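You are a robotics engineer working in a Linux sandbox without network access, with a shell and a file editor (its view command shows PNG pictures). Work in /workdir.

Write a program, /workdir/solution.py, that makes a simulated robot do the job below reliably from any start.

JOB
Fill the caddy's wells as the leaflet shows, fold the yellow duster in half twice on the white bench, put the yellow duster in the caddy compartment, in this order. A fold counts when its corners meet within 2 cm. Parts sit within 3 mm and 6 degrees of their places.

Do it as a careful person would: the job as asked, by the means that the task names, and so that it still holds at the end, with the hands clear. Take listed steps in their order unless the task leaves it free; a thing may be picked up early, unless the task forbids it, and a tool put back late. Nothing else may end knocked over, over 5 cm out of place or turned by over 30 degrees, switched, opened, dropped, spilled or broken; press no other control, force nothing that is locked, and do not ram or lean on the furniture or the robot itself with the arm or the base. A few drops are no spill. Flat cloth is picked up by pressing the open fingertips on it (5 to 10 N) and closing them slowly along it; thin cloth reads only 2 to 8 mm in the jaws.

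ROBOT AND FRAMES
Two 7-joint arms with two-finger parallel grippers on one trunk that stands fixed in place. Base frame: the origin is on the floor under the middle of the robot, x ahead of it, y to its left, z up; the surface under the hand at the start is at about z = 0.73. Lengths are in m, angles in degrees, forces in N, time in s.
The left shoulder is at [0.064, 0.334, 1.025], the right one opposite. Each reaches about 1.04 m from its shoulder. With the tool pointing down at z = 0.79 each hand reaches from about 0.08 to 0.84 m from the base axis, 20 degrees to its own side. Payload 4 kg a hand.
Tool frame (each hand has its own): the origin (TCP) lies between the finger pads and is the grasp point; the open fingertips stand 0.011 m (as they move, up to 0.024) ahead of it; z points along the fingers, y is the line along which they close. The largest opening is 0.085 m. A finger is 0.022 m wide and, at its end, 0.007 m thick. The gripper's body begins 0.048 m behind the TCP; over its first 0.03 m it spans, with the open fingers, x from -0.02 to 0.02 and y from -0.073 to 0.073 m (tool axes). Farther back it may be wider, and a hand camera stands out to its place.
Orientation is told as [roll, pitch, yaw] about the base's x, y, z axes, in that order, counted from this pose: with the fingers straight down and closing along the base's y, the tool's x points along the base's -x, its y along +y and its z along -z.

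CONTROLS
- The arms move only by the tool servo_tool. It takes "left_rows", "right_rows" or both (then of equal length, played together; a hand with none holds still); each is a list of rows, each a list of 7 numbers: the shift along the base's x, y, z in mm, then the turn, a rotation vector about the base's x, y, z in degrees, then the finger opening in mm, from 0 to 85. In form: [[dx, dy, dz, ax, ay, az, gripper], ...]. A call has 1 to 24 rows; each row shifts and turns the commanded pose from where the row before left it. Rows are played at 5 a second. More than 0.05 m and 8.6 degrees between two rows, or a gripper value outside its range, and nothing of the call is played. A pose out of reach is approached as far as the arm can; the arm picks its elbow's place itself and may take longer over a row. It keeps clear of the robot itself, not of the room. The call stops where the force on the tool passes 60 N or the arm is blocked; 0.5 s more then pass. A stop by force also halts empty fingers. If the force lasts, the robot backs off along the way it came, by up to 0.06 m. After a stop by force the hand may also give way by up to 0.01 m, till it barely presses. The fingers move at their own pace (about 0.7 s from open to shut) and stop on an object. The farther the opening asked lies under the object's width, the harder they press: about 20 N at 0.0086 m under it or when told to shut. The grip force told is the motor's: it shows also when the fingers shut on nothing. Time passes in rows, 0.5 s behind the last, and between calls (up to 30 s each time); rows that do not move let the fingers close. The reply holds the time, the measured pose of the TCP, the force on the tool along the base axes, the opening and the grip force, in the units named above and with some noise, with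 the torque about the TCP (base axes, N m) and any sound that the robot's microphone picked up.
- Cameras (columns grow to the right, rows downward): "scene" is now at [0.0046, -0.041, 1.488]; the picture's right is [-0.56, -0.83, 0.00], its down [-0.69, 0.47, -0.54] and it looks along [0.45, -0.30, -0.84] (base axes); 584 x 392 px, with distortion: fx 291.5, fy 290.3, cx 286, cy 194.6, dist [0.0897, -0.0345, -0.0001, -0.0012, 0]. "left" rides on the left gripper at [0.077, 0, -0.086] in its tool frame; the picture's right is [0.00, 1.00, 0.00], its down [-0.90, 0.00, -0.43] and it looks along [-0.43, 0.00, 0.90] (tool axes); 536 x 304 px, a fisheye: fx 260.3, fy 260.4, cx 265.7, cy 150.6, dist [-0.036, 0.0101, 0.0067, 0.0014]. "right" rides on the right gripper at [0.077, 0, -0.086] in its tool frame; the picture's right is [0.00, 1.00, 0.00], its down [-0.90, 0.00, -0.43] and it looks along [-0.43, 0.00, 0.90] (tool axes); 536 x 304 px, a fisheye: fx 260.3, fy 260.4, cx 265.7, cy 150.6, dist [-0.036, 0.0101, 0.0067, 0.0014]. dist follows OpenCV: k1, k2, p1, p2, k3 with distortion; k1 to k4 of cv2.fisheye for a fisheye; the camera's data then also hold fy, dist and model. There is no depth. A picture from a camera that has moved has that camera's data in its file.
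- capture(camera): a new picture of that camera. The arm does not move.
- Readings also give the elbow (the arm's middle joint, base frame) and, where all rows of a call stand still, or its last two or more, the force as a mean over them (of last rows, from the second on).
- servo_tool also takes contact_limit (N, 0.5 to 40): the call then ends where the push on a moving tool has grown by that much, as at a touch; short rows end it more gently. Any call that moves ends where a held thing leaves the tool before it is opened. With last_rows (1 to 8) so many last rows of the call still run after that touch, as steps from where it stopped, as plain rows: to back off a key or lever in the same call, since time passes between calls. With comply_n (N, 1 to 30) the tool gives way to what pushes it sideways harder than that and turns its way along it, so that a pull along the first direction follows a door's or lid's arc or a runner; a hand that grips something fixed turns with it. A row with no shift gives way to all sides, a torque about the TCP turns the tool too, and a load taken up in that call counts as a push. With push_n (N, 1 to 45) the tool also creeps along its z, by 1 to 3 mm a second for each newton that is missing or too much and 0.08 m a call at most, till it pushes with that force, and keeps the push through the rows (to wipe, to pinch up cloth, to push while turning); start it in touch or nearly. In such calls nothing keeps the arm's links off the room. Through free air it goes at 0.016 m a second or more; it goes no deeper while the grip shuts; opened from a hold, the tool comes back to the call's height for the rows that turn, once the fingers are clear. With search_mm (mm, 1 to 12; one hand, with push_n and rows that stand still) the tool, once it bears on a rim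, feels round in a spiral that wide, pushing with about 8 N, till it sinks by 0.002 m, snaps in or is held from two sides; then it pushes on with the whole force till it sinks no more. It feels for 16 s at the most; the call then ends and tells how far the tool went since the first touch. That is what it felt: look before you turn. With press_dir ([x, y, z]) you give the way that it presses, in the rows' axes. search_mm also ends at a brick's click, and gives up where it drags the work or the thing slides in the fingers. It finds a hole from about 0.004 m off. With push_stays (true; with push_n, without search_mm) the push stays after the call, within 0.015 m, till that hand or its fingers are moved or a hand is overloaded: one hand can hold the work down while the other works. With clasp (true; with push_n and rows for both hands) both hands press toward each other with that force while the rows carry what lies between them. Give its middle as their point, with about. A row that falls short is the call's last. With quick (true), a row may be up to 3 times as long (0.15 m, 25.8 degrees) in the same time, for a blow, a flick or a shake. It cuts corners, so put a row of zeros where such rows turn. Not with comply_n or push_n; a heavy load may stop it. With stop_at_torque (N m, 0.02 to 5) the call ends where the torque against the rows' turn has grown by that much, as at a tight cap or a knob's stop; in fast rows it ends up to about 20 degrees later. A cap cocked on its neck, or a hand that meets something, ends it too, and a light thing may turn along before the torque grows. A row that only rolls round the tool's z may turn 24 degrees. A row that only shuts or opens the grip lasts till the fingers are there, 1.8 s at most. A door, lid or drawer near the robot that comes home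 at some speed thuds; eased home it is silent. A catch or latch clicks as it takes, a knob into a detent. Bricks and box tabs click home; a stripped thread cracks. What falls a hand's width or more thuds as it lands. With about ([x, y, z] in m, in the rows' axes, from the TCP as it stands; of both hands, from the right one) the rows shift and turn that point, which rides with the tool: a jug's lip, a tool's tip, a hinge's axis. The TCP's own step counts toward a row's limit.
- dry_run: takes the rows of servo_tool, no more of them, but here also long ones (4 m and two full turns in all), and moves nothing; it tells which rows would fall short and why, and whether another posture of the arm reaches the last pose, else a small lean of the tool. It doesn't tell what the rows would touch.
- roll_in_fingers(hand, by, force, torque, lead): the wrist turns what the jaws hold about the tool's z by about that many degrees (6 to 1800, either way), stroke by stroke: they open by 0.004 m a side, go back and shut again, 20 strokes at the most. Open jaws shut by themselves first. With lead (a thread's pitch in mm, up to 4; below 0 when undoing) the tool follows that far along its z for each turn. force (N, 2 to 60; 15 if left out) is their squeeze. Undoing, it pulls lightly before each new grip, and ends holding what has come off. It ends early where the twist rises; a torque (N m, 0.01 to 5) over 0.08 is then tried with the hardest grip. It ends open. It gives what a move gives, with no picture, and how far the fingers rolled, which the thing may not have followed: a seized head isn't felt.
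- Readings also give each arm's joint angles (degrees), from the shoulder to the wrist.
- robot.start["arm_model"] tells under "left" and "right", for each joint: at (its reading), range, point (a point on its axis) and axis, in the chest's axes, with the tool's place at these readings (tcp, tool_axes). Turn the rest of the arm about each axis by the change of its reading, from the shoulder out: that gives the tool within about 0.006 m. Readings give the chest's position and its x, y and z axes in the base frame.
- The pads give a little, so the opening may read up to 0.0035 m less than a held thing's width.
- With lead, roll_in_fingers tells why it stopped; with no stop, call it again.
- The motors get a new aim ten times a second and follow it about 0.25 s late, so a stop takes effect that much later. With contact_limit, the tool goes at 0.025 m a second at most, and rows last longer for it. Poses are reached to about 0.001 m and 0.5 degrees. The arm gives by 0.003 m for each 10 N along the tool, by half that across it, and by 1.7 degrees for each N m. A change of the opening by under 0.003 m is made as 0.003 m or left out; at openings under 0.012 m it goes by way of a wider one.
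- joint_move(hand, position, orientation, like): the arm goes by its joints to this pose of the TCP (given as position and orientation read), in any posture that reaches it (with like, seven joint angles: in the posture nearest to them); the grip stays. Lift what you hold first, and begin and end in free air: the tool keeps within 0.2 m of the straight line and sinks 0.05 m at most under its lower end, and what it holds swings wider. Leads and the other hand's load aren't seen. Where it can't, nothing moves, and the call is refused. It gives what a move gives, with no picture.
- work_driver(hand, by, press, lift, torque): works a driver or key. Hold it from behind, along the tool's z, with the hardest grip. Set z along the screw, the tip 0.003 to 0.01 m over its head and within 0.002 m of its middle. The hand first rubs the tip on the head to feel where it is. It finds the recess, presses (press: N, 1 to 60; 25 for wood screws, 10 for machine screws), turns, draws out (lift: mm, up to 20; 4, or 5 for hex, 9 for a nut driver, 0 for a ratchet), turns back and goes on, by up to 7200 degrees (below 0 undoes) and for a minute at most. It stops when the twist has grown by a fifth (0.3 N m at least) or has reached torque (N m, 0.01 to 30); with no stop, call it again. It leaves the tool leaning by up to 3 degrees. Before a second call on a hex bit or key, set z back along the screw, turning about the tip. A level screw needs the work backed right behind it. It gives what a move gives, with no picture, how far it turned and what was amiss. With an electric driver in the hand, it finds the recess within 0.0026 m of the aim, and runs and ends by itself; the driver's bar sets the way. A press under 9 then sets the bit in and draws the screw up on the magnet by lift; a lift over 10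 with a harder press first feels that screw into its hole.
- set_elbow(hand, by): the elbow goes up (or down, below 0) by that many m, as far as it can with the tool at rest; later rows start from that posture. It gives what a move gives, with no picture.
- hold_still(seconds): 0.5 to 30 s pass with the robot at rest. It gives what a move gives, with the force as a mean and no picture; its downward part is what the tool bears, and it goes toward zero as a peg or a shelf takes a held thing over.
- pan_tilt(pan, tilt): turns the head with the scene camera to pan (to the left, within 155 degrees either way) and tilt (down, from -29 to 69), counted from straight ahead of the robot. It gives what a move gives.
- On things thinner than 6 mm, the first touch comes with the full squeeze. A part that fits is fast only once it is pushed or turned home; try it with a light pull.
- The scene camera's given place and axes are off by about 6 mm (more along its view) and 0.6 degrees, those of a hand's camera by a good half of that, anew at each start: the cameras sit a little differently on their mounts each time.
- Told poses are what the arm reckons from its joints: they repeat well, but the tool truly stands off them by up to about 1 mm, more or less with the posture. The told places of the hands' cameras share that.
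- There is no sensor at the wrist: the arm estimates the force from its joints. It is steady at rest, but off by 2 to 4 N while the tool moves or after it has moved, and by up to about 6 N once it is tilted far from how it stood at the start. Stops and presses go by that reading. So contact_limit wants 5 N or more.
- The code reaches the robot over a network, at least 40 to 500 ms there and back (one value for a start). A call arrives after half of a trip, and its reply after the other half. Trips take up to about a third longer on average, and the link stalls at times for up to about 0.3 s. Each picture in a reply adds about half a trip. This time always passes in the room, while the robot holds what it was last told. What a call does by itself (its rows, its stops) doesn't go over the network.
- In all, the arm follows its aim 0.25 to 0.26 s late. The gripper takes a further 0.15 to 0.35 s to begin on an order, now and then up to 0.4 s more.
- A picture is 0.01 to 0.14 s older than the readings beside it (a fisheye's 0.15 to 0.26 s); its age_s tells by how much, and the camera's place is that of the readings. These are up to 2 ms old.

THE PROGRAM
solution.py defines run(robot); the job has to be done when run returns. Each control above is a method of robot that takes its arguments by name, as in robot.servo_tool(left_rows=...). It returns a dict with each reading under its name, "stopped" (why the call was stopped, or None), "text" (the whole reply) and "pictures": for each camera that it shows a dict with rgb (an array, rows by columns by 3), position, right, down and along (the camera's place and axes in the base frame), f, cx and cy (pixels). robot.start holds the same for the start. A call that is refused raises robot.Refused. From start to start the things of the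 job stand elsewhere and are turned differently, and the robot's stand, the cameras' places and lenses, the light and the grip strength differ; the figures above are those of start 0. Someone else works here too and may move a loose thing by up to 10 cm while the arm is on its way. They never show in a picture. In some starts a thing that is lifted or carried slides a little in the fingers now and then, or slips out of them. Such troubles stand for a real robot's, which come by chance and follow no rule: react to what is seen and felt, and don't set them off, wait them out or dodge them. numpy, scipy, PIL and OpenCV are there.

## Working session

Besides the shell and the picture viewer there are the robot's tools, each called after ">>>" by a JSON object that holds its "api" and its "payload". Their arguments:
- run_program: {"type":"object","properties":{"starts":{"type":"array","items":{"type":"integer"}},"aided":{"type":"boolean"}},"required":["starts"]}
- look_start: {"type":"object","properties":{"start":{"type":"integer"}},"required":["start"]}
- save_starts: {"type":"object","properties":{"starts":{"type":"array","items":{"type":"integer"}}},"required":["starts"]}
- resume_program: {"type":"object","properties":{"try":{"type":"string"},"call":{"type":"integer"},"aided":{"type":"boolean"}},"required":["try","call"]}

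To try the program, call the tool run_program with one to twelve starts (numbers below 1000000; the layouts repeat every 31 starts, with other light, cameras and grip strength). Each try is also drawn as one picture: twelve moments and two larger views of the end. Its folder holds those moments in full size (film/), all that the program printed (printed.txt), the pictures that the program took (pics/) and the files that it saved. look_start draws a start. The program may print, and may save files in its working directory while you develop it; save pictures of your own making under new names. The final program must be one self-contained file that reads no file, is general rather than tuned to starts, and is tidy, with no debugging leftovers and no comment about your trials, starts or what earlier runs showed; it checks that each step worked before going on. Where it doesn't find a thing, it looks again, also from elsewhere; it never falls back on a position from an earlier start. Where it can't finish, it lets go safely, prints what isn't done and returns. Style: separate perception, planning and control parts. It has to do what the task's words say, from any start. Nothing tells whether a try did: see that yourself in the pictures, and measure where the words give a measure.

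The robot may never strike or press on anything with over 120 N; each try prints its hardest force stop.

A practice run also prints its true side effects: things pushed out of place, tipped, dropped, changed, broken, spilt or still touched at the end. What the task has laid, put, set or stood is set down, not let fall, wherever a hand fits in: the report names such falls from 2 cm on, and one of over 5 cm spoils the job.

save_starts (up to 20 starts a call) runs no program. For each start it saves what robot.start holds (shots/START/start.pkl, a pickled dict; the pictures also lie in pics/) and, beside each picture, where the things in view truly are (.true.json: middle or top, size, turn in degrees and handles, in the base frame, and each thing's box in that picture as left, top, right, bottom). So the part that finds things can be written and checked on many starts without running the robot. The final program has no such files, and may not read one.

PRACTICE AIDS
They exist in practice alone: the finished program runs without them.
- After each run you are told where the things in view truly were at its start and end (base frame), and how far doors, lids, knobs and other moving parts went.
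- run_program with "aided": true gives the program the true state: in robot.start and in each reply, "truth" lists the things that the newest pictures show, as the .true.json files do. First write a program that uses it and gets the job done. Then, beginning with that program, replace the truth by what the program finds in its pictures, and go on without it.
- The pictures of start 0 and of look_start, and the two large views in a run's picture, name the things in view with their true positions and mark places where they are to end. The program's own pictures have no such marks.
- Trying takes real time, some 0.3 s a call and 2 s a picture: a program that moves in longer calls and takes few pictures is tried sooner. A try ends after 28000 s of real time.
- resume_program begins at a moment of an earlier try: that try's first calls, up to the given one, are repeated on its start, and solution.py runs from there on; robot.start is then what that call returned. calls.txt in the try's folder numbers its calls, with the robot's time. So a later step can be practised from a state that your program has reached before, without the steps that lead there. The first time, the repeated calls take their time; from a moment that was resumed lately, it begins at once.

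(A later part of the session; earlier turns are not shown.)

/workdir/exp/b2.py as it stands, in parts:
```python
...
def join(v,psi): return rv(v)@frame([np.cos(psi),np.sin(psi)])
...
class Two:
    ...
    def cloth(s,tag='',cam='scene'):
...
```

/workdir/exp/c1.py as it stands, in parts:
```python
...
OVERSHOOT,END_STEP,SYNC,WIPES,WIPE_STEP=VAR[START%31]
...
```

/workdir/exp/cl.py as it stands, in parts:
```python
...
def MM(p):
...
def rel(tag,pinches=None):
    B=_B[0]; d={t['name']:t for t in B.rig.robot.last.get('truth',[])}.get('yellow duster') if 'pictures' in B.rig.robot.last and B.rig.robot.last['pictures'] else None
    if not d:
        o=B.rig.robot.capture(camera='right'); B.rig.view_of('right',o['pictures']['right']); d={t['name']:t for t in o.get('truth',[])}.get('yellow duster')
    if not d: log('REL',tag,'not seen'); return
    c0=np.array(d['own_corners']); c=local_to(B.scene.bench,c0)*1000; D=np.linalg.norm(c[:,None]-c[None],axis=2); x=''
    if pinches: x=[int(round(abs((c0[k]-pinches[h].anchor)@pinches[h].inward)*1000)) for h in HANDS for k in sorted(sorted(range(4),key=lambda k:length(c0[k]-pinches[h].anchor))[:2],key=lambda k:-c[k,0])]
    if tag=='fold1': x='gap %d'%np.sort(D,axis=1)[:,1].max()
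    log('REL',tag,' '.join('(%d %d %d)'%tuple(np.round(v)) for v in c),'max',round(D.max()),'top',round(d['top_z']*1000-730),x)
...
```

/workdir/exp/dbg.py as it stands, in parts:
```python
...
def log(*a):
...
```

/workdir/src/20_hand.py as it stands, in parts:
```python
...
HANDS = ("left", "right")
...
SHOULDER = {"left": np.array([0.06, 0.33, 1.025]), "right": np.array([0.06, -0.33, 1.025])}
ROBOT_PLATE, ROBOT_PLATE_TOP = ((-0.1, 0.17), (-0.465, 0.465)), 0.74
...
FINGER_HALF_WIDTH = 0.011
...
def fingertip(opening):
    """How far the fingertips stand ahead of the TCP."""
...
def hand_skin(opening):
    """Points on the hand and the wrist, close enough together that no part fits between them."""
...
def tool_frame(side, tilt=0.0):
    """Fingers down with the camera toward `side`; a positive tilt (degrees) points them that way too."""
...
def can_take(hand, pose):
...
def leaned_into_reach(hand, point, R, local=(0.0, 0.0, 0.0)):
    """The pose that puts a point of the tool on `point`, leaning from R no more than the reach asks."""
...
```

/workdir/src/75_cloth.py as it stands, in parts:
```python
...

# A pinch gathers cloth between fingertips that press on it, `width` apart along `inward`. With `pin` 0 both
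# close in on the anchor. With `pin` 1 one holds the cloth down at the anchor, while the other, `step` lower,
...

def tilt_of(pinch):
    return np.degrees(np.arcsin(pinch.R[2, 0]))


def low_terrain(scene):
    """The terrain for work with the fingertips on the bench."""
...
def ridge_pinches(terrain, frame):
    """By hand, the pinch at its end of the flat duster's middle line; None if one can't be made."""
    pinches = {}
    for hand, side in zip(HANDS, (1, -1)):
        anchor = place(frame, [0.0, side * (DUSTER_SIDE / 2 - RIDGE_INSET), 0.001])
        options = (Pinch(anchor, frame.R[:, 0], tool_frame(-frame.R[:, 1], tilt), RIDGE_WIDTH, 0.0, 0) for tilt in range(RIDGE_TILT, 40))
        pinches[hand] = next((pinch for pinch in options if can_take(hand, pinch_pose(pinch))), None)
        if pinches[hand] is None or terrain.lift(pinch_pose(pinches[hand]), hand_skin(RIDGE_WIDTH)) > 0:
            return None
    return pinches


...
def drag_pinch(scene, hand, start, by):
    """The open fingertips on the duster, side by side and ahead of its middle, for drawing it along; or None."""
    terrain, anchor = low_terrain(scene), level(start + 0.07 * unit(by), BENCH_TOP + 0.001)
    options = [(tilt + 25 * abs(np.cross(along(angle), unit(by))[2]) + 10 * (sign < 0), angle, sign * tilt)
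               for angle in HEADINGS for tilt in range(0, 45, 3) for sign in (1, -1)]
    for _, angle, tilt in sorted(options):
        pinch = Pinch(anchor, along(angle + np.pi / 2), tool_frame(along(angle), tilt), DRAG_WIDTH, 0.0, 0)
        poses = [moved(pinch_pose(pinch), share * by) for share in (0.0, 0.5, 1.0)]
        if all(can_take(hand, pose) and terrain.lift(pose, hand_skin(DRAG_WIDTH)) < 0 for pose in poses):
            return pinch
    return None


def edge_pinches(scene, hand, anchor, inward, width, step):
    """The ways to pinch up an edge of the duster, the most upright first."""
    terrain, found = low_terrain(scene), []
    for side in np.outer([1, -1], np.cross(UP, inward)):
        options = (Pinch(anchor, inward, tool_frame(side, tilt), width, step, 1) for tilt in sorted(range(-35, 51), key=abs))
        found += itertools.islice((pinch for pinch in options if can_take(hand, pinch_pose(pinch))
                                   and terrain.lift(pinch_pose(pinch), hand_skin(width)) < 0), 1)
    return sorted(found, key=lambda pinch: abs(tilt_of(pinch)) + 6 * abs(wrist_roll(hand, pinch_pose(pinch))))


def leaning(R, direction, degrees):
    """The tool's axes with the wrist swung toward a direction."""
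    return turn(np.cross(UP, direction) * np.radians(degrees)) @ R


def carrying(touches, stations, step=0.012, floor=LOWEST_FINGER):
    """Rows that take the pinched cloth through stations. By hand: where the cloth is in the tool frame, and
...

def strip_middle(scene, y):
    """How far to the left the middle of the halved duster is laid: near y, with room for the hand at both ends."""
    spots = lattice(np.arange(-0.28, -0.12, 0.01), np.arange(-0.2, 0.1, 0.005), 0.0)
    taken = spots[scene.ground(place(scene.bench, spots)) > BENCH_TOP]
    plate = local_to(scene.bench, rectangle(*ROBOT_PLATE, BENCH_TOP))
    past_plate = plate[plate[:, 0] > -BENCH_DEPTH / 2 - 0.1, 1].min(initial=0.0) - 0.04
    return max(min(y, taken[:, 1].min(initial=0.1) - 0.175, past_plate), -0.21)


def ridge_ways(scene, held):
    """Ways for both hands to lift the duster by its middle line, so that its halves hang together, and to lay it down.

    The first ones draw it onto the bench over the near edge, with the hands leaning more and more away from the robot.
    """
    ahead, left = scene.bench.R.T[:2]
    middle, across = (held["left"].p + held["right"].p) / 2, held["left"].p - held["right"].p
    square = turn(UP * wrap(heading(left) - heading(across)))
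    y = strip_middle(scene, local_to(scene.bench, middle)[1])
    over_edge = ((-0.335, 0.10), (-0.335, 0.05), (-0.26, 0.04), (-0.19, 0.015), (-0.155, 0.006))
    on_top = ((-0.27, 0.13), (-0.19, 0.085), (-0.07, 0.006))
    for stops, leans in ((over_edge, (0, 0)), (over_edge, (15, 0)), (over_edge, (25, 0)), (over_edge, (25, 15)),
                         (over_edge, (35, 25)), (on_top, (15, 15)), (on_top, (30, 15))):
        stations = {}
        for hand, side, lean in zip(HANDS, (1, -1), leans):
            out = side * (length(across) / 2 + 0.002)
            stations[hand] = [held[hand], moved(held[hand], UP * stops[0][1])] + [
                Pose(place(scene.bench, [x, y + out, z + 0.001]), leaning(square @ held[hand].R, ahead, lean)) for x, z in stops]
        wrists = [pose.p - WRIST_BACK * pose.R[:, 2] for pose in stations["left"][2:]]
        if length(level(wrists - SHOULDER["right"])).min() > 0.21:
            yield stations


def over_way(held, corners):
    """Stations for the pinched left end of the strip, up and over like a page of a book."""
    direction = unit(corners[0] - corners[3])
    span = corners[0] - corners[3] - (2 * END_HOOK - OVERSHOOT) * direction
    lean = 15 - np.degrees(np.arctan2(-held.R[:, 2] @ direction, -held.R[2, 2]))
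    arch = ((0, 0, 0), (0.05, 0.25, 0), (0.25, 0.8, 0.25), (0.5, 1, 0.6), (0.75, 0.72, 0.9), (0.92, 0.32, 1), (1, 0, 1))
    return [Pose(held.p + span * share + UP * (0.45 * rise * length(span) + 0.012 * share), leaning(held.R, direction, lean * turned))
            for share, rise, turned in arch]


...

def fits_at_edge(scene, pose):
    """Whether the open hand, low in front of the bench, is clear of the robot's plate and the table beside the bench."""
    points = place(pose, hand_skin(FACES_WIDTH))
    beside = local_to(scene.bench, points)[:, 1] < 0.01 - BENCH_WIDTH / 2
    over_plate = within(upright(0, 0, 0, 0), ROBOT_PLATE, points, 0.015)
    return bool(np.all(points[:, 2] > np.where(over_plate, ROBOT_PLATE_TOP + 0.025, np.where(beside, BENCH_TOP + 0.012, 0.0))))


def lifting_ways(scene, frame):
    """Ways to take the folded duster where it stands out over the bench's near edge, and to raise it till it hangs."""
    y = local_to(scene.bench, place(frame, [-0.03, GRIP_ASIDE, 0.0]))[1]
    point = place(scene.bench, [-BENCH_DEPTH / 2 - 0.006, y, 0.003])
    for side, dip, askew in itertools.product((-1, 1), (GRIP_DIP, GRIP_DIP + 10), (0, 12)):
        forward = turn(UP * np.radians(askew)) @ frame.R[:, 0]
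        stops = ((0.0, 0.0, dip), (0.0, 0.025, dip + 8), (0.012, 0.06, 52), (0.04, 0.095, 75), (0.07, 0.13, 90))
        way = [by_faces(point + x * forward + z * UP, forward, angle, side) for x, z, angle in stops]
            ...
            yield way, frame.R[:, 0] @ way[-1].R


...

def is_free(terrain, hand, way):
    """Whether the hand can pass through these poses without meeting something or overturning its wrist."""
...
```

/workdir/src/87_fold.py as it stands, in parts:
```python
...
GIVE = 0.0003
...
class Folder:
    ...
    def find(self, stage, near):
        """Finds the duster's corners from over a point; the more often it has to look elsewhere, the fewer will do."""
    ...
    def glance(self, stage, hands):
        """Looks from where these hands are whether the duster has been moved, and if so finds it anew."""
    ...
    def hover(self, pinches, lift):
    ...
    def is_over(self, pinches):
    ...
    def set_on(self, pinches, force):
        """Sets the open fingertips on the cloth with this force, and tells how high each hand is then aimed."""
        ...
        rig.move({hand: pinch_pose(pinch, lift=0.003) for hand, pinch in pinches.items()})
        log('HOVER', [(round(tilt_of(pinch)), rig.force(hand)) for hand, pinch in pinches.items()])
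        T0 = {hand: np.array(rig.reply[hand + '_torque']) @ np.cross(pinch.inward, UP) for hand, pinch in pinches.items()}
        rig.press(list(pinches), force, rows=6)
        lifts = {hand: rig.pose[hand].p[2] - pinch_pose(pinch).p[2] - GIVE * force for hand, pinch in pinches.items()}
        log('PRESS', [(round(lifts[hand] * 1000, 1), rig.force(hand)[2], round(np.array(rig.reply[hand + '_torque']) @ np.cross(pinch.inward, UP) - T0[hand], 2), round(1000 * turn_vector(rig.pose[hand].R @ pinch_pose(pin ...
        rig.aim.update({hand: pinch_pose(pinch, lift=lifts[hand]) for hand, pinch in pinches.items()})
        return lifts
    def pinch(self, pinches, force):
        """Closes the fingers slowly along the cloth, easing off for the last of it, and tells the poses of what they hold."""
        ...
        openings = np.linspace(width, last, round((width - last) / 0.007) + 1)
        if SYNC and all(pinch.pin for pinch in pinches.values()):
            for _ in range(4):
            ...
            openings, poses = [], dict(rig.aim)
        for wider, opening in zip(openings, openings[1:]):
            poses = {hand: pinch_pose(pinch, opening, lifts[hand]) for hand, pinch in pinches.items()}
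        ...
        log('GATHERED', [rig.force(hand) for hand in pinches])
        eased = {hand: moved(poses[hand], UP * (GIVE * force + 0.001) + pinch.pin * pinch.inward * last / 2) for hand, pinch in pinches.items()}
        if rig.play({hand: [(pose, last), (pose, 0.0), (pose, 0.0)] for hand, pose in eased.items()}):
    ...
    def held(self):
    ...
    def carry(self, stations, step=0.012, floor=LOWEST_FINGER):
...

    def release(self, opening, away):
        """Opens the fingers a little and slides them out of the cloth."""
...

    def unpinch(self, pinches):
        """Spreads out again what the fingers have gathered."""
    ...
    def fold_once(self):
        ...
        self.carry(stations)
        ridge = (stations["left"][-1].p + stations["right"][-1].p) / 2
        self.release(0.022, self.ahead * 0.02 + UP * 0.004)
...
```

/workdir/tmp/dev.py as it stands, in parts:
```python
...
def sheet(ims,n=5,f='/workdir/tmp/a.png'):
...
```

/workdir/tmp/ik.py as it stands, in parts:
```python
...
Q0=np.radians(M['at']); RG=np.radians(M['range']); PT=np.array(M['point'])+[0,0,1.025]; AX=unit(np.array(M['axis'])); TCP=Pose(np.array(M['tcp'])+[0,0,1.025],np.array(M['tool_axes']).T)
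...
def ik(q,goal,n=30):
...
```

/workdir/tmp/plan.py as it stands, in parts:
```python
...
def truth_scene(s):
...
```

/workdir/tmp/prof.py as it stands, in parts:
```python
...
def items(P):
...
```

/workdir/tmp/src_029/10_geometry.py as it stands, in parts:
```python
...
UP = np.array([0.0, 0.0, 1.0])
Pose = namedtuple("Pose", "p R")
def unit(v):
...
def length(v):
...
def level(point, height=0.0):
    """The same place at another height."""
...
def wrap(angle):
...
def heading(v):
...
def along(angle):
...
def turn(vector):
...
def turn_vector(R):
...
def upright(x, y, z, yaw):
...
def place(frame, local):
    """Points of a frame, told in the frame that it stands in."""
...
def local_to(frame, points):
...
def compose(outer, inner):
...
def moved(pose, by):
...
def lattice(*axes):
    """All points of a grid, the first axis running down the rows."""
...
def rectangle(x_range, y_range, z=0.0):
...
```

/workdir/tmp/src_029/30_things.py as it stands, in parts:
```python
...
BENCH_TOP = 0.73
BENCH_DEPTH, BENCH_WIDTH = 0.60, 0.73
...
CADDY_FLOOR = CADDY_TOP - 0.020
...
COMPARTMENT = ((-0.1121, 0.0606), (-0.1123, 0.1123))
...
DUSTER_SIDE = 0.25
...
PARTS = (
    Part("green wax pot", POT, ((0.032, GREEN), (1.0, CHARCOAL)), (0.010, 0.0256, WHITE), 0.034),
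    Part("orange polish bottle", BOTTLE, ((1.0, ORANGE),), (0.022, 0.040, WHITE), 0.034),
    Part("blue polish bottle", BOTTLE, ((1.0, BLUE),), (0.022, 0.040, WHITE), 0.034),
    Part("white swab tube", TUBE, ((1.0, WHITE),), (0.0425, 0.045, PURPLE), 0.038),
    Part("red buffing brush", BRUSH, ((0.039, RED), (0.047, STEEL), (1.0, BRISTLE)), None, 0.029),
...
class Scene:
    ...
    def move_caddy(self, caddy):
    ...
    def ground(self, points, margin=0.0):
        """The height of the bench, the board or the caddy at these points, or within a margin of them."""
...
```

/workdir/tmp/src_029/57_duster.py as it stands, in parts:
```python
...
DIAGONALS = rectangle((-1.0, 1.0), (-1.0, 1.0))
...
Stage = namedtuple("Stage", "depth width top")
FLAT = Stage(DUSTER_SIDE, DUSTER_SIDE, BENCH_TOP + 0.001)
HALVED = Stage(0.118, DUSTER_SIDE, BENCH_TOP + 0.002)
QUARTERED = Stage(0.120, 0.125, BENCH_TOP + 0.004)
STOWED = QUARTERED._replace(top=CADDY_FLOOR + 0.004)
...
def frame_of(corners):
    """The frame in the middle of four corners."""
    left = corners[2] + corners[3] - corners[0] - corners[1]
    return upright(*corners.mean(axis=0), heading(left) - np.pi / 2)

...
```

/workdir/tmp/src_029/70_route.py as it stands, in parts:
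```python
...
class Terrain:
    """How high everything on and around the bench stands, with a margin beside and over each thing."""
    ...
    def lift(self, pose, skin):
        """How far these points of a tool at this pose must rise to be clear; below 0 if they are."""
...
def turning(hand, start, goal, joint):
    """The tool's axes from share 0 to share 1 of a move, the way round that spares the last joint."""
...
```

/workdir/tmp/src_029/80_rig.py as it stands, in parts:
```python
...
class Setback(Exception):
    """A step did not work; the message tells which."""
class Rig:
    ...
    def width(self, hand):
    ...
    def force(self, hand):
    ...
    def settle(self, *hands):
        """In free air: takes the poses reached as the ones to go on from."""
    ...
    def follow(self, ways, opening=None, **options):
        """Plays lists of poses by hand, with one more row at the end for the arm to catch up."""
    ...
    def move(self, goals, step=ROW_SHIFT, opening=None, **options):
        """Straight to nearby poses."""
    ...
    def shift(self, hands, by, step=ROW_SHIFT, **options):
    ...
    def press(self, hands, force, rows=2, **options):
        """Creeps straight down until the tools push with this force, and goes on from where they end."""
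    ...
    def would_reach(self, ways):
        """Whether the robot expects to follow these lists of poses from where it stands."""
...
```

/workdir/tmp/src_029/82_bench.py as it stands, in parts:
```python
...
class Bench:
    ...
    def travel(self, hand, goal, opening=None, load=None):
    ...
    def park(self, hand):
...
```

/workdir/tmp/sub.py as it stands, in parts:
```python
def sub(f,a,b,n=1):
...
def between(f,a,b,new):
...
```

```bash
cd /workdir && cat tmp/lg.sh tmp/smoke.py tmp/t6.py; tmp/lg.sh 030 'FIND|fold1' 150 | grep -A1 -B1 fold1 | head -24
```

```text
#!/bin/bash
# usage: lg.sh RUN [pattern] [width]
for d in $(ls -d /workdir/runs/$1_start* | sed 's/.*start//' | sort -n); do echo "== $d"; grep -hE "${2:-.}" /workdir/runs/$1_start$d/log.txt | grep -v 'STOP.*changed by as much' | sed 's/np.float64//g; s/  */ /g' | cut -c1-${3:-150}; done
from plan import *
import dev,fake
dev.log=lambda *a:None; dev.rel=lambda *a:print(a[0],end=' '); dev.MM=lambda p:0
class Fk(fake.Fake):
    def servo_tool(s,**a):
        o=super().servo_tool(**a)
        for h in HANDS: o[h+'_gripper_width']=max(o[h+'_gripper_width'],0.004)
        return o
for s in map(int,sys.argv[1:]):
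    B=Bench(Fk(s)); B.scene=sc=truth_scene(s); sc.filled=list(PARTS); sc.move_caddy(sc.caddy); B.calibrated=set(HANDS); F=Folder(B); ys=strip_middle(sc,-0.125); n=[0]
    def find(stage,near):
        B.use('right'); B.look_over(near,BENCH_TOP,(-0.035,0,.2)); n[0]+=stage is QUARTERED
        c={HALVED:[-.204,ys,0],QUARTERED:[-.204 if n[0]<3 else -.276,ys-.0625,0]}.get(stage,[-.16,-.15,0])
        F.sheet=Sheet(place(sc.bench,DIAGONALS*[stage.depth/2,stage.width/2,0]+c),np.ones(4,bool),None)
    F.find=find; F.glance=lambda *a:None
    find(HALVED,place(sc.bench,[-.2,-.1,0])); F.fold_again(); F.stow(); print(s,round(B.rig.reply['time']))
from ik import *
T={'right':FACES_TOUCH}
for s in (map(int,sys.argv[1:]) if sys.argv[1:] else range(31)):
    sc=truth_scene(s); sc.filled=list(PARTS); sc.move_caddy(sc.caddy); B=sc.bench; t0=time.time()
    ys=strip_middle(sc,-0.125); y=ys-0.0625; o=[]
    c=place(B,DIAGONALS*[.06,.125,0]+[-0.204,ys,0]); inw=unit(c[0]-c[3]); P=edge_pinches(sc,'right',level(c[2:].mean(0)+END_HOOK*inw,HALVED.top),inw,.048,.001)
    ter=low_terrain(sc)
    for p in P:
        w=carrying({'right':local_to(pinch_pose(p,0.),p.anchor)},{'right':over_way(Pose(p.anchor,p.R),c)})['right']; o.append('%d%s%s l%d'%(tilt_of(p),'F' if p.R[:,0]@B.R[:,0]>0 else 'B','' if is_free(ter,'right',w) else 'x',np.degrees(np.arcsin(w[-1].R[:,2]@B.R[:,1]))))
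    fr=Pose(place(B,[-0.204,y,0]),B.R); p=edge_push(sc,'right',fr); o.append('push '+('NONE' if p is None else '%d%s'%(tilt_of(p),'F' if p.R[:,0]@B.R[:,0]>0 else 'B')))
    plans=[(on[0]+12*r,r,up,on[1]) for r,(up,fr) in enumerate(lifting_ways(sc,Pose(place(B,[-.276,y,0]),B.R))) if (on:=next(stowing_ways(sc,'right',up[-1],fr),None))]
    for cost,r,up,way in sorted(plans,key=lambda p:p[0])[:1]:
        down=[moved(x,-B.R[:,0]*.055) for x in (moved(up[-1],UP*.02),up[2],up[0])]+[up[0]]
        rows=carrying(T,{'right':down+up},0.02,0)['right']; top=rows[0]
        q=Q0.copy(); ax,_=turning('right',TCP,top,Q0[6])
        for t in np.linspace(0,1,15): q,e=ik(q,Pose(TCP.p+(top.p-TCP.p)*t,ax(t)))
        worst=(999,0); E=0; allr=rows+carrying(T,{'right':way},0.02,0)['right']
        for k,P in enumerate(allr):
            q,e=ik(q,P); mg=np.degrees(np.minimum(q-RG[:,0],RG[:,1]-q)); worst=min(worst,(round(mg.min()),int(mg.argmin()+1),k*100//len(allr))); E=max(E,e)
        z=up[0].R[:,2]@B.R; zz=way[-1].R[:,2]@B.R
        o.append('n%d r%d dip%d yaw%d %s mg %s e%.0f dir %d dip %d'%(len(plans),r,np.degrees(-np.arcsin(z[2])),np.degrees(heading(z)),'L' if up[0].R[:,0]@B.R[:,1]>0 else 'R',worst,E*1000,np.degrees(heading(zz)),np.degrees(-np.arcsin(zz[2]))))
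    print(s,round(ys,2),' | '.join(o),round(time.time()-t0,1))
 157.9 FIND 1 (array([1, 1, 1, 1]), '(-261 -252) (-135 -255) (-141 -6) (-264 -5)', array([ 8., -1., 5., -2.]))
 157.9 REL fold1 (-266 -4 1) (-261 -254 2) (-258 -249 1) (-258 -7 1) max 250 top 12 gap 8
 187.9 FIND 1 (array([1, 1, 0, 1]), '(-263 -204) (-139 -207) (-144 42) (-262 35)', array([ 6., -1., -0., -10.]))
--
 173.1 FIND 1 (array([1, 1, 1, 1]), '(-264 -329) (-138 -332) (-139 -84) (-263 -81)', array([ 8., -2., 6., -2.]))
 173.1 REL fold1 (-266 -79 1) (-264 -329 1) (-258 -327 1) (-259 -82 1) max 250 top 14 gap 7
 206.5 FIND 1 (array([1, 1, 0, 1]), '(-262 -291) (-139 -294) (-144 -43) (-263 -45)', array([ 5., 1., 1., -3.]))
--
 144.1 FIND 1 (array([1, 1, 1, 1]), '(-262 -259) (-139 -264) (-139 -9) (-262 -11)', array([ 6., 5., 6., -3.]))
 144.1 REL fold1 (-264 -11 1) (-264 -261 2) (-259 -257 1) (-257 -12 1) max 250 top 13 gap 7
 177.3 FIND 1 (array([1, 1, 1, 1]), '(-260 -261) (-137 -264) (-152 -17) (-259 -15)', array([ 5., -2., -11., -4.]))
--
 158.0 FIND 1 (array([1, 1, 1, 1]), '(-262 -247) (-137 -252) (-138 4) (-263 0)', array([ 7., 6., 7., -3.]))
 158.0 REL fold1 (-265 2 1) (-263 -247 2) (-259 -246 1) (-256 -1 1) max 250 top 13 gap 9
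 195.1 FIND 1 (array([1, 1, 1, 1]), '(-262 -247) (-137 -253) (-146 -1) (-257 -1)', array([ 7., 2., -8., -4.]))
--
 145.8 FIND 1 (array([1, 1, 1, 1]), '(-262 -332) (-138 -337) (-139 -83) (-265 -85)', array([ 7., 4., 8., -3.]))
 145.8 REL fold1 (-264 -83 1) (-262 -333 2) (-257 -331 1) (-257 -86 1) max 250 top 13 gap 7
 186.1 FIND 1 (array([1, 1, 1, 1]), '(-261 -335) (-136 -339) (-155 -80) (-259 -87)', array([ 7., 9., -14., -2.]))
--
 117.8 FIND 1 (array([1, 1, 1, 1]), '(-260 -293) (-136 -297) (-138 -41) (-262 -45)', array([ 6., 6., 6., -2.]))
 117.8 REL fold1 (-266 -44 1) (-263 -294 1) (-256 -291 1) (-259 -48 1) max 250 top 12 gap 8
 155.1 FIND 1 (array([1, 1, 1, 1]), '(-258 -292) (-134 -292) (-145 -36) (-255 -46)', array([ 6., 7., -7., -4.]))
--
```

```bash
cd /workdir && cp -r src tmp/src_030 && PYTHONPATH=tmp python3 - <<'P'
from sub import *
import inspect,sub as S
print(inspect.getsource(S))
P
```

```text
def sub(f,a,b,n=1):
    f='/workdir/src/'+f if '/' not in f else f
    s=open(f).read(); assert a in s,(f,a[:70]); open(f,'w').write(s.replace(a,b) if n==0 else s.replace(a,b,n))
def between(f,a,b,new):
    f='/workdir/src/'+f if '/' not in f else f
    s=open(f).read(); i=s.index(a); j=len(s) if b is None else s.index(b,i); open(f,'w').write(s[:i]+new+s[j:])
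```

```bash
cd /workdir && PYTHONPATH=tmp python3 - <<'P'
from sub import *
f='57_duster.py'
sub(f,'''HALVED = Stage(0.118, DUSTER_SIDE, BENCH_TOP + 0.002)
QUARTERED = Stage(0.120, 0.125, BENCH_TOP + 0.004)''','''HALVED = Stage(DUSTER_SIDE, 0.124, BENCH_TOP + 0.002)
QUARTERED = Stage(0.125, 0.124, BENCH_TOP + 0.004)''')
sub(f,'''    left = corners[2] + corners[3] - corners[0] - corners[1]
    return upright(*corners.mean(axis=0), heading(left) - np.pi / 2)''','''    ahead, left = DIAGONALS.T[:2] @ corners
    return upright(*corners.mean(axis=0), heading(ahead + np.cross(left, UP)))''')
f='75_cloth.py'
between(f,'# A pinch gathers','def tilt_of','''# Two fingertips on the cloth or the bench, `width` apart along `across`, with the anchor between them.
Pinch = namedtuple("Pinch", "anchor across R width")
RIDGE_INSET, RIDGE_WIDTH, RIDGE_TILT = 0.016, 0.036, 9
DRAG_WIDTH = 0.07
LOWEST_FINGER = BENCH_TOP + 0.004
SWING_PIVOT = np.array([-0.0625, 0.151, 0.0])

# Jaws that take the duster by its faces where it stands out over the bench's edge. It leaves them at `point` toward
# `forward`, dipping by `dip` degrees. The camera is to the left (`side` 1) or the right (-1), and the wrist
# `askew` degrees to the right.
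Grip = namedtuple("Grip", "point forward dip side askew")
OVERHANG, GRIP_DIP = 0.033, 18
FACES_WIDTH, FACES_TOUCH = 0.05, UP * fingertip(0.0)
RIDGE_END, OVERSHOOT, LAY_DIP = -0.184, 0.0, 43


def pinch_pose(pinch, opening=None, lift=0.0):
    """The tool's pose while the fingers are this far apart."""
    edge = -FINGER_HALF_WIDTH * np.sign(pinch.R[2, 0]) * (abs(pinch.R[2, 0]) > 0.03)
    touch = [edge, 0.0, fingertip(pinch.width if opening is None else opening)]
    return Pose(pinch.anchor + UP * lift - pinch.R @ touch, pinch.R)


''')
sub(f,'RIDGE_WIDTH, 0.0, 0)','RIDGE_WIDTH)'); sub(f,'DRAG_WIDTH, 0.0, 0)','DRAG_WIDTH)',0)
between(f,'def edge_pinches','def leaning','')
between(f,'def strip_middle','def ridge_ways','''def strip_middle(scene, y):
    """How far to the left the middle of the halved duster is laid: near y, with room for the hand beside it
    and in front of the bench."""
    spots = lattice(np.arange(-0.28, -0.04, 0.01), np.arange(-0.2, 0.1, 0.005), 0.0)
    taken = spots[scene.ground(place(scene.bench, spots)) > BENCH_TOP]
    plate = local_to(scene.bench, rectangle(*ROBOT_PLATE, BENCH_TOP))
    past_plate = plate[plate[:, 0] > -BENCH_DEPTH / 2 - 0.1, 1].min(initial=0.0) - 0.115
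    return max(min(y, taken[:, 1].min(initial=0.1) - 0.175, past_plate), -0.235)


''')
sub(f,'(-0.26, 0.04), (-0.19, 0.015), (-0.155, 0.006))','(-0.27, 0.04), (RIDGE_END - 0.033, 0.015), (RIDGE_END, 0.006))')
between(f,'def over_way','def fits_at_edge','''def swing_way(scene, held):
    """Stations for the hand that keeps the right end of the crease. It draws that end round to the back, about the
    point where the strip turns by itself."""
    pivot = held.p + scene.bench.R @ SWING_PIVOT
    return [Pose(pivot + R @ (held.p - pivot), R @ held.R) for R in turn(np.outer(np.linspace(0, np.pi / 2, 10), UP))]


def edge_push(scene, hand, start, by):
    """The open fingertips side by side on the bench at start, to push the duster along; or None."""
    terrain, way = low_terrain(scene), unit(by)
    options = (Pinch(start, np.cross(UP, way), tool_frame(side * way, -side * tilt), DRAG_WIDTH)
               for tilt in sorted(range(-12, 36), key=lambda tilt: max(tilt, -3 * tilt)) for side in (1, -1))
    return next((pinch for pinch in options if all(can_take(hand, pose) and terrain.lift(pose, hand_skin(DRAG_WIDTH)) < 0
                                                   for pose in (pinch_pose(pinch), moved(pinch_pose(pinch), by)))), None)


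def by_faces(grip, ahead=0.0, up=0.0, dip=None):
    """A station for a grip, that far ahead and up from its point."""
    R = leaning(tool_frame(grip.side * np.cross(UP, grip.forward)), -grip.forward, 90 - (grip.dip if dip is None else dip))
    return Pose(grip.point + ahead * grip.forward + up * UP, R @ turn([0.0, np.radians(grip.askew) * grip.side, 0.0]))


''')
between(f,'def lifting_ways','def is_free','''def edge_grips(scene, frame):
    """The grips that fit the middle of the duster's near side."""
    forward = frame.R[:, 0]
    back = (local_to(scene.bench, frame.p)[0] + BENCH_DEPTH / 2 + 0.006) / (forward @ scene.bench.R[:, 0])
    grips = (Grip(level(frame.p - back * forward, BENCH_TOP + 0.002), forward, dip, side, askew)
             for side, dip, askew in itertools.product((-1, 1), (GRIP_DIP, GRIP_DIP + 10), (0, 12)))
    return [grip for grip in grips if fits_at_edge(scene, compose(by_faces(grip), Pose(-FACES_TOUCH, np.eye(3))))]


def way_in(grip):
    """Stations from over the bench's edge down in front of it, and on to the grip."""
    return [by_faces(grip, 0.015, 0.15, 90), by_faces(grip, -0.043, 0.06, 52), by_faces(grip, -0.055), by_faces(grip)]


def over_way(grip, far_end):
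    """Stations that take the strip's near end up and over onto its far end, like a page of a book."""
    span = 2 * (far_end - grip.point) @ grip.forward - DUSTER_SIDE + OVERSHOOT
    arch = ((0, 0, 0), (0.03, 0.3, 0.12), (0.2, 0.78, 0.42), (0.5, 1, 0.72), (0.75, 0.72, 0.92), (0.92, 0.3, 1), (1, 0, 1))
    return [by_faces(grip, span * share, 0.44 * span * rise + 0.009 * share, grip.dip + (180 - LAY_DIP - grip.dip) * turned)
            for share, rise, turned in arch]


def way_up(grip):
    """Stations that raise the folded duster till it hangs."""
    return [by_faces(grip, *stop) for stop in ((), (0.0, 0.025, grip.dip + 8), (0.012, 0.06, 52), (0.04, 0.095, 75), (0.07, 0.13, 90))]


def stowing_ways(scene, hand, grip):
    """Ways to hang the duster into the compartment and lay it down there, each with its cost, the gentlest first."""
    terrain, start, high, options = Terrain(scene, 0.005, 0.001), way_up(grip)[-1], CADDY_FLOOR + 0.19, []
    for quarter, dip, twist in itertools.product(range(4), (42, 50, 60, 72), (-1, 0, 1)):
        forward = along(heading(scene.caddy.R[:, 0]) + quarter * np.pi / 2)
        by = wrap(heading(forward) - heading(grip.forward)) + 2 * np.pi * twist
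        room = 0.02 * (quarter % 2)
        middle = place(scene.caddy, rectangle(*COMPARTMENT).mean(axis=0) - [room / 2, 0.0, 0.0])
        there = grip._replace(point=level(middle, CADDY_FLOOR), forward=forward)
        stops = ((0.06 + room, 0.105, 1.0), (0.035 + room, 0.088, 0.65), (room / 2 - 0.005, 0.055, 0.25), (-0.024, 0.025, 0.05), (-0.03, 0.011, 0.0))
        ends = level(start.p, high), level(middle + stops[0][0] * forward, high)
        way = [start] + [Pose(ends[0] + (ends[1] - ends[0]) * share, turn(UP * by * share) @ start.R) for share in np.linspace(0, 1, 5)]
        way += [by_faces(there, ahead, up, dip + (90 - dip) * steep) for ahead, up, steep in stops]
        if abs(by) < 4:
            options.append((dip + 2 * abs(by) - 400 * room, way, forward))
    for cost, way, forward in sorted(options, key=lambda option: option[0]):
        poses = carrying({hand: FACES_TOUCH}, {hand: way}, 0.025, 0.0)[hand]
        if length(turn_vector(poses[-1].R @ way[-1].R.T)) < 0.15 and is_free(terrain, hand, poses):
            yield cost, way, forward


''')
f='87_fold.py'
between(f,"        log('HOVER'","        rig.press(list","")
between(f,"        log('PRESS'","        rig.aim.update({hand: pinch_pose(pinch, lift=lifts","        log('PRESS', [(round(lifts[hand] * 1000, 1), round(tilt_of(pinch)), rig.force(hand)[2]) for hand, pinch in pinches.items()])\n")
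between(f,"        if SYNC and","        for wider, opening","")
sub(f,"UP * (GIVE * force + 0.001) + pinch.pin * pinch.inward * last / 2) for hand, pinch in pinches.items()}","UP * (GIVE * force + 0.001)) for hand in pinches}")
between(f,"    def release","    def unpinch",'''    def release(self, hand, opening, away):
        """Opens the fingers a little and slides them out of the cloth."""
        rig = self.rig
        del self.touch[hand]
        rig.grip([hand], opening, 3)
        rig.shift([hand], away, 0.008)
        rig.move({hand: leaned_into_reach(hand, rig.aim[hand].p + UP * 0.06, rig.aim[hand].R)}, 0.02)

''')
between(f,'''        ridge = (stations["left"]''',None,'''        self.release("left", 0.022, self.ahead * 0.02 + UP * 0.004)
        self.bench.park("left")
        rel('fold1')
        way = swing_way(scene, self.held()["right"])
        self.carry({"right": way}, 0.008)
        self.release("right", 0.022, self.left * 0.02 + UP * 0.004)
        self.find(HALVED, way[-1].p - 0.11 * self.ahead - 0.046 * self.left)
        rel('swung')

    def push_to_edge(self, hand, stage):
        """Pushes the duster by its far side till its near side stands out over the bench's edge."""
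        rig, scene, pushes = self.rig, self.scene, 0
        for attempt in range(9):
            frame, far = self.middle(), self.sheet.corners[1:3].mean(axis=0)
            short = local_to(scene.bench, far)[0] - stage.depth + BENCH_DEPTH / 2 + OVERHANG
            if short < 0.006 + 0.002 * pushes:
                return
            push = edge_push(scene, hand, far + 0.03 * self.ahead, -self.ahead * (short + 0.03))
            if push is None:
                raise Setback("the duster's far side is out of reach")
            if attempt and self.is_over({hand: push}):
                self.set_on({hand: push}, 3)
                tips = place(rig.aim[hand], hand_skin(DRAG_WIDTH))
                gap = np.min((tips[tips[:, 2] < BENCH_TOP + 0.005] - far) @ self.ahead)
                rig.shift([hand], -self.ahead * (gap + short), 0.007)
                log('PUSHED', round(gap * 1000), round(short * 1000), rig.force(hand))
                rig.shift([hand], self.ahead * 0.008 + UP * 0.04, 0.02)
                self.find(stage, frame.p - self.ahead * short)
                pushes += 1
                rel('pushed')
            else:
                self.hover({hand: push}, 0.11)
                self.glance(stage, [hand])
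        raise Setback("the duster could not be pushed to the bench's edge")

    def take_by_faces(self, hand, plans):
        """Takes the duster's near side by the first grip that the arm can follow up; plans pairs each with its way."""
        rig, touch = self.rig, {hand: FACES_TOUCH}
        for grip, way in plans:
            down = way_in(grip)
            self.bench.travel(hand, leaned_into_reach(hand, down[0].p, down[0].R, FACES_TOUCH), FACES_WIDTH)
            if rig.would_reach(carrying(touch, {hand: down + way}, floor=0.0)):
                break
        else:
            raise Setback("there is no way to take the duster at the bench's edge")
        log('FACES', MM(grip.point), grip[2:], grip.forward @ self.scene.bench.R)
        stopped = rig.follow(carrying(touch, {hand: down[:3]}, 0.03, 0.0))
        rig.settle(hand)
        log('LOW', stopped, np.round(rig.reply['right_joint angles']), rig.force(hand))
        rel('low')
        stopped = stopped or rig.follow(carrying(touch, {hand: down[2:]}, 0.01, 0.0))
        if stopped:
            raise Setback(f"the hand did not get to the bench's edge: {stopped}")
        for opening in (0.03, 0.014, 0.0, 0.0):
            rig.grip([hand], opening, 1)
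        self.touch = touch
        rel('clamped')
        log('CLAMP', rig.width(hand) * 1000, rig.force(hand))
        return grip, way

    def let_go(self, hand, back):
        """Opens leaning jaws that lie on their lower finger, and draws them back."""
        self.rig.move({hand: moved(self.rig.aim[hand], UP * 0.004)}, opening=0.014)
        self.release(hand, 0.014, back * 0.04 + UP * 0.012)

    def fold_again(self):
        scene, hand = self.scene, "right"
        self.push_to_edge(hand, HALVED)
        terrain, far = low_terrain(scene), self.sheet.corners[1:3].mean(axis=0)
        plans = [(grip, over_way(grip, far)) for grip in edge_grips(scene, self.middle())]
        grip, way = self.take_by_faces(hand, [(grip, way) for grip, way in plans
                                              if is_free(terrain, hand, carrying({hand: FACES_TOUCH}, {hand: way[2:]}, floor=0.0)[hand])])
        self.carry({hand: way[:5]}, floor=0.0)
        self.carry({hand: way[4:]}, 0.008, 0.0)
        rel('laid2')
        self.let_go(hand, grip.forward)
        self.find(QUARTERED, far - grip.forward * DUSTER_SIDE / 4)
        rel('fold2')

    def stow(self):
        rig, scene, hand = self.rig, self.scene, "right"
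        self.push_to_edge(hand, QUARTERED)
        costs = [(onward[0] + 12 * rank, grip) for rank, grip in enumerate(edge_grips(scene, self.middle()))
                 if (onward := next(stowing_ways(scene, hand, grip), None))]
        grip, up = self.take_by_faces(hand, [(grip, way_up(grip)) for _, grip in sorted(costs, key=lambda cost: cost[0])])
        self.carry({hand: up}, floor=0.0)
        log('LIFTED', rig.width(hand) * 1000)
        rel('hang3')
        for cost, way, forward in stowing_ways(scene, hand, grip):
            if rig.would_reach(carrying(self.touch, {hand: way}, floor=0.0)):
                break
        else:
            raise Setback("there is no way to lay the duster in the compartment")
        log('STOW', round(cost), forward @ scene.bench.R, np.degrees(np.arcsin(-way[-1].R[2, 2])))
        self.carry({hand: way[:6]}, 0.02, 0.0)
        rel('over')
        self.carry({hand: way[5:]}, 0.008, 0.0)
        rel('laid')
        self.let_go(hand, -forward)
        self.find(STOWED, place(scene.caddy, rectangle(*COMPARTMENT).mean(axis=0)))
        rel('end')
''')
sub('/workdir/exp/cl.py','pinches[h].inward','pinches[h].across')
sub('/workdir/exp/cl.py',"if tag=='fold1'","if tag in('fold1','swung')")
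P
cat > tmp/t6.py <<'E'
from ik import *
T={'right':FACES_TOUCH}
def chk(allr):
    top=allr[0]; q=Q0.copy(); ax,_=turning('right',TCP,top,Q0[6])
    for t in np.linspace(0,1,15): q,e=ik(q,Pose(TCP.p+(top.p-TCP.p)*t,ax(t)))
    worst=(999,0); E=0
    for k,P in enumerate(allr):
        q,e=ik(q,P); mg=np.degrees(np.minimum(q-RG[:,0],RG[:,1]-q)); worst=min(worst,(round(mg.min()),int(mg.argmin()+1),k*100//len(allr))); E=max(E,e)
    return 'mg %s e%.0f'%(worst,E*1000)
for s in (map(int,sys.argv[1:]) if sys.argv[1:] else range(31)):
    sc=truth_scene(s); sc.filled=list(PARTS); sc.move_caddy(sc.caddy); B=sc.bench; t0=time.time(); A=B.R[:,0]
    ys=strip_middle(sc,-0.125); y=ys+0.056; o=[]; ter=low_terrain(sc)
    far=place(B,[-.083,y,0]); p=edge_push(sc,'right',far+.03*A,-A*.155); o.append('push '+('NONE' if p is None else '%d%s'%(tilt_of(p),'F' if p.R[:,0]@A>0 else 'B')))
    G=edge_grips(sc,Pose(place(B,[-.208,y,0]),B.R))
    ok=[g for g in G if is_free(ter,'right',carrying(T,{'right':over_way(g,far)[2:]},floor=0.)['right'])]
    o.append('%d/%d'%(len(ok),len(G)))
    for g in ok[:1]:
        rows=carrying(T,{'right':way_in(g)+over_way(g,far)},0.02,0)['right']; z=by_faces(g).R[:,2]@B.R
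        o.append('%s yaw%d lay%d %s'%(g[2:],np.degrees(heading(z)),np.degrees(-np.arcsin(rows[-1].R[2,2])),chk(rows)))
    plans=[(on[0]+12*r,r,g,on[1]) for r,g in enumerate(G) if (on:=next(stowing_ways(sc,'right',g),None))]
    for cost,r,g,way in sorted(plans,key=lambda p:p[0])[:1]:
        zz=way[-1].R[:,2]@B.R
        o.append('%s %s dir %d dip %d'%(g[2:],chk(carrying(T,{'right':way_in(g)+way_up(g)+way},0.02,0)['right']),np.degrees(heading(zz)),np.degrees(-np.arcsin(zz[2]))))
    print(s,round(ys,2),' | '.join(o))
E
./build.sh exp/dbg.py exp/cl.py exp/c1.py; cd tmp; cat dev.py | head -20; time python3 t6.py 0 1 2 3 5 6 9 10 12 19 24 28
```

```text
2365 solution.py
import sys,glob,json,pickle,os
sys.path.insert(0,'/workdir/tmp')
from mont import mont
import tab
for _f in sorted(glob.glob('/workdir/src/*.py')): exec(compile(open(_f).read(),_f,'exec'))
np.set_printoptions(precision=4,suppress=True,linewidth=200)
CAM_IN_TOOL=Pose(np.array([0.077,0,-0.086]),np.array([[0,1,0],[-0.9028,0,-0.43],[-0.43,0,0.9028]]).T)
def loadv(png,opening=0.085,mount=(0,)*6):
    p=json.load(open(png[:-4]+'.json')); p['rgb']=cv2.imread(png)[...,::-1].copy()
    v=View(p)
    if 'scene' in png: return v
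    return View(p,compose(v.told,inverse(CAM_IN_TOOL)),opening,mount)
def show(v,S=2,mask=False):
    im=np.clip(v.colour[...,::-1]*220,0,255).astype(np.uint8)
    if mask: im[...,2]=np.where(v.valid>0,im[...,2],160)
    return cv2.resize(im,None,fx=S,fy=S,interpolation=cv2.INTER_CUBIC)
def dots(im,px,S=2,c=(0,255,0),r=1):
    for p in np.reshape(px,(-1,2)):
        if np.all(abs(p)<5000): cv2.circle(im,tuple(np.round(((p+0.5)*S-0.5)*16).astype(int)),int(r*16),c,-1,cv2.LINE_AA,4)
    return imTraceback (most recent call last):
  File "/workdir/tmp/t6.py", line 1, in <module>
    from ik import *
  File "/workdir/tmp/ik.py", line 1, in <module>
    from plan import *
  File "/workdir/tmp/plan.py", line 3, in <module>
    SC=pickle.load(open('tmp/sc23.pkl','rb'))
                   ~~~~^^^^^^^^^^^^^^^^^^^^^
FileNotFoundError: [Errno 2] No such file or directory: 'tmp/sc23.pkl'

real	0m0.594s
user	0m0.582s
sys	0m0.096s
```

```bash
cd /workdir && time python3 tmp/t6.py 0 1 2 3 5 6 9 10 12 19 24 28
```

```text
0 -0.2 push 0B | 3/3 | (18, -1, 12) yaw12 lay41 mg (6, 4, 10) e0 | (28, -1, 0) mg (6, 4, 1) e0 dir 90 dip 50
1 -0.2 push 0B | 4/4 | (18, -1, 0) yaw0 lay43 mg (6, 4, 1) e0 | (18, -1, 0) mg (6, 4, 1) e0 dir 88 dip 50
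2 -0.12 push 0F | 8/8 | (18, -1, 0) yaw0 lay69 mg (8, 4, 14) e0 | (18, -1, 0) mg (7, 4, 96) e0 dir 0 dip 41
3 -0.12 push 14F | 8/8 | (18, -1, 0) yaw0 lay76 mg (8, 4, 23) e0 | (18, -1, 0) mg (8, 4, 14) e0 dir 90 dip 50
5 -0.22 push -9B | 8/8 | (18, -1, 0) yaw0 lay67 mg (23, 2, 35) e0 | (18, -1, 0) mg (21, 4, 98) e0 dir 6 dip 50
6 -0.12 push 0F | 8/8 | (18, -1, 0) yaw0 lay69 mg (8, 4, 14) e0 | (18, -1, 0) mg (8, 4, 9) e0 dir -4 dip 50
9 -0.23 push 0B | 2/2 | (18, -1, 12) yaw12 lay41 mg (6, 4, 7) e0
10 -0.14 push 7F | 8/8 | (18, -1, 0) yaw0 lay74 mg (8, 4, 19) e0 | (18, -1, 0) mg (8, 4, 12) e0 dir 91 dip 50
12 -0.2 push 0B | 3/3 | (18, -1, 12) yaw12 lay41 mg (6, 4, 10) e0 | (28, -1, 0) mg (6, 4, 1) e0 dir 94 dip 50
19 -0.21 push -8B | 8/8 | (18, -1, 0) yaw0 lay67 mg (22, 2, 37) e0 | (18, -1, 0) mg (22, 2, 22) e0 dir 101 dip 41
24 -0.12 push 0F | 8/8 | (18, -1, 0) yaw0 lay69 mg (8, 4, 14) e0 | (18, -1, 0) mg (8, 4, 9) e0 dir -4 dip 50
28 -0.12 push 1F | 8/8 | (18, -1, 0) yaw0 lay75 mg (8, 4, 14) e0 | (18, -1, 0) mg (8, 4, 9) e0 dir 0 dip 50
real	0m9.906s
user	0m9.877s
sys	0m0.228s
```

```bash
cd /workdir && cat > tmp/t9.py <<'E'
from ik import *
for s in range(31):
    sc=truth_scene(s); B=sc.bench
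    print(s,[ (local_to(B,SHOULDER[h])[:2]*1000).round() for h in HANDS],'caddy',(local_to(B,sc.caddy.p)[:2]*1000).round(),round(np.degrees(wrap(heading(sc.caddy.R[:,0])-heading(B.R[:,0])))),round(strip_middle(sc,-0.125),2))
E
python3 tmp/t9.py
```

```text
0 [array([-437.,  707.]), array([-437.,   47.])] caddy [-138.  180.] 0 -0.2
1 [array([-437.,  707.]), array([-437.,   47.])] caddy [-145.   90.] 178 -0.2
2 [array([-221.,  618.]), array([-687.,  151.])] caddy [-137.  180.] 0 -0.12
3 [array([-321.,  618.]), array([-788.,  151.])] caddy [-138.  180.] 0 -0.12
4 [array([-221.,  618.]), array([-687.,  151.])] caddy [-142.  213.] -2 -0.12
5 [array([-221.,  668.]), array([-688.,  202.])] caddy [-146.   88.] 97 -0.22
6 [array([-221.,  618.]), array([-687.,  151.])] caddy [-168.  197.] -94 -0.12
7 [array([-221.,  668.]), array([-688.,  202.])] caddy [-141.  204.] 1 -0.12
8 [array([-221.,  618.]), array([-687.,  151.])] caddy [-151.  147.] 2 -0.16
9 [array([-437.,  657.]), array([-437.,   -3.])] caddy [-138.  180.] 0 -0.23
10 [array([-272.,  618.]), array([-738.,  151.])] caddy [-142.  149.] -178 -0.14
11 [array([-221.,  668.]), array([-688.,  202.])] caddy [-136.  174.] -2 -0.13
12 [array([-437.,  707.]), array([-437.,   47.])] caddy [-136.  221.] 4 -0.2
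13 [array([-171.,  718.]), array([-638.,  252.])] caddy [-153.  175.] 8 -0.13
14 [array([-171.,  718.]), array([-638.,  252.])] caddy [-138.  180.] 0 -0.12
15 [array([-437.,  657.]), array([-437.,   -3.])] caddy [-138.  180.] 0 -0.23
16 [array([-271.,  668.]), array([-738.,  202.])] caddy [-170.  173.] -4 -0.13
17 [array([-437.,  707.]), array([-437.,   47.])] caddy [-137.  165.] 3 -0.2
18 [array([-221.,  618.]), array([-687.,  151.])] caddy [-158.  187.] -1 -0.12
19 [array([-221.,  668.]), array([-688.,  202.])] caddy [-151.  101.] -168 -0.21
20 [array([-171.,  718.]), array([-638.,  252.])] caddy [-147.  206.] 2 -0.12
21 [array([-221.,  618.]), array([-687.,  151.])] caddy [-150.  190.] 0 -0.12
22 [array([-221.,  618.]), array([-687.,  151.])] caddy [-150.  165.] 1 -0.14
23 [array([-221.,  618.]), array([-687.,  151.])] caddy [-137.  180.] 0 -0.12
24 [array([-221.,  618.]), array([-687.,  151.])] caddy [-136.  211.] -94 -0.12
25 [array([-437.,  707.]), array([-437.,   47.])] caddy [-138.  180.] 0 -0.2
26 [array([-271.,  668.]), array([-738.,  202.])] caddy [-138.  180.] 0 -0.12
27 [array([-437.,  657.]), array([-437.,   -3.])] caddy [-138.  180.] 0 -0.23
28 [array([-271.,  568.]), array([-738.,  101.])] caddy [-158.  174.] -90 -0.12
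29 [array([-221.,  618.]), array([-687.,  151.])] caddy [-147.  174.] 1 -0.13
30 [array([-437.,  657.]), array([-437.,   -3.])] caddy [-138.  180.] 0 -0.23
```

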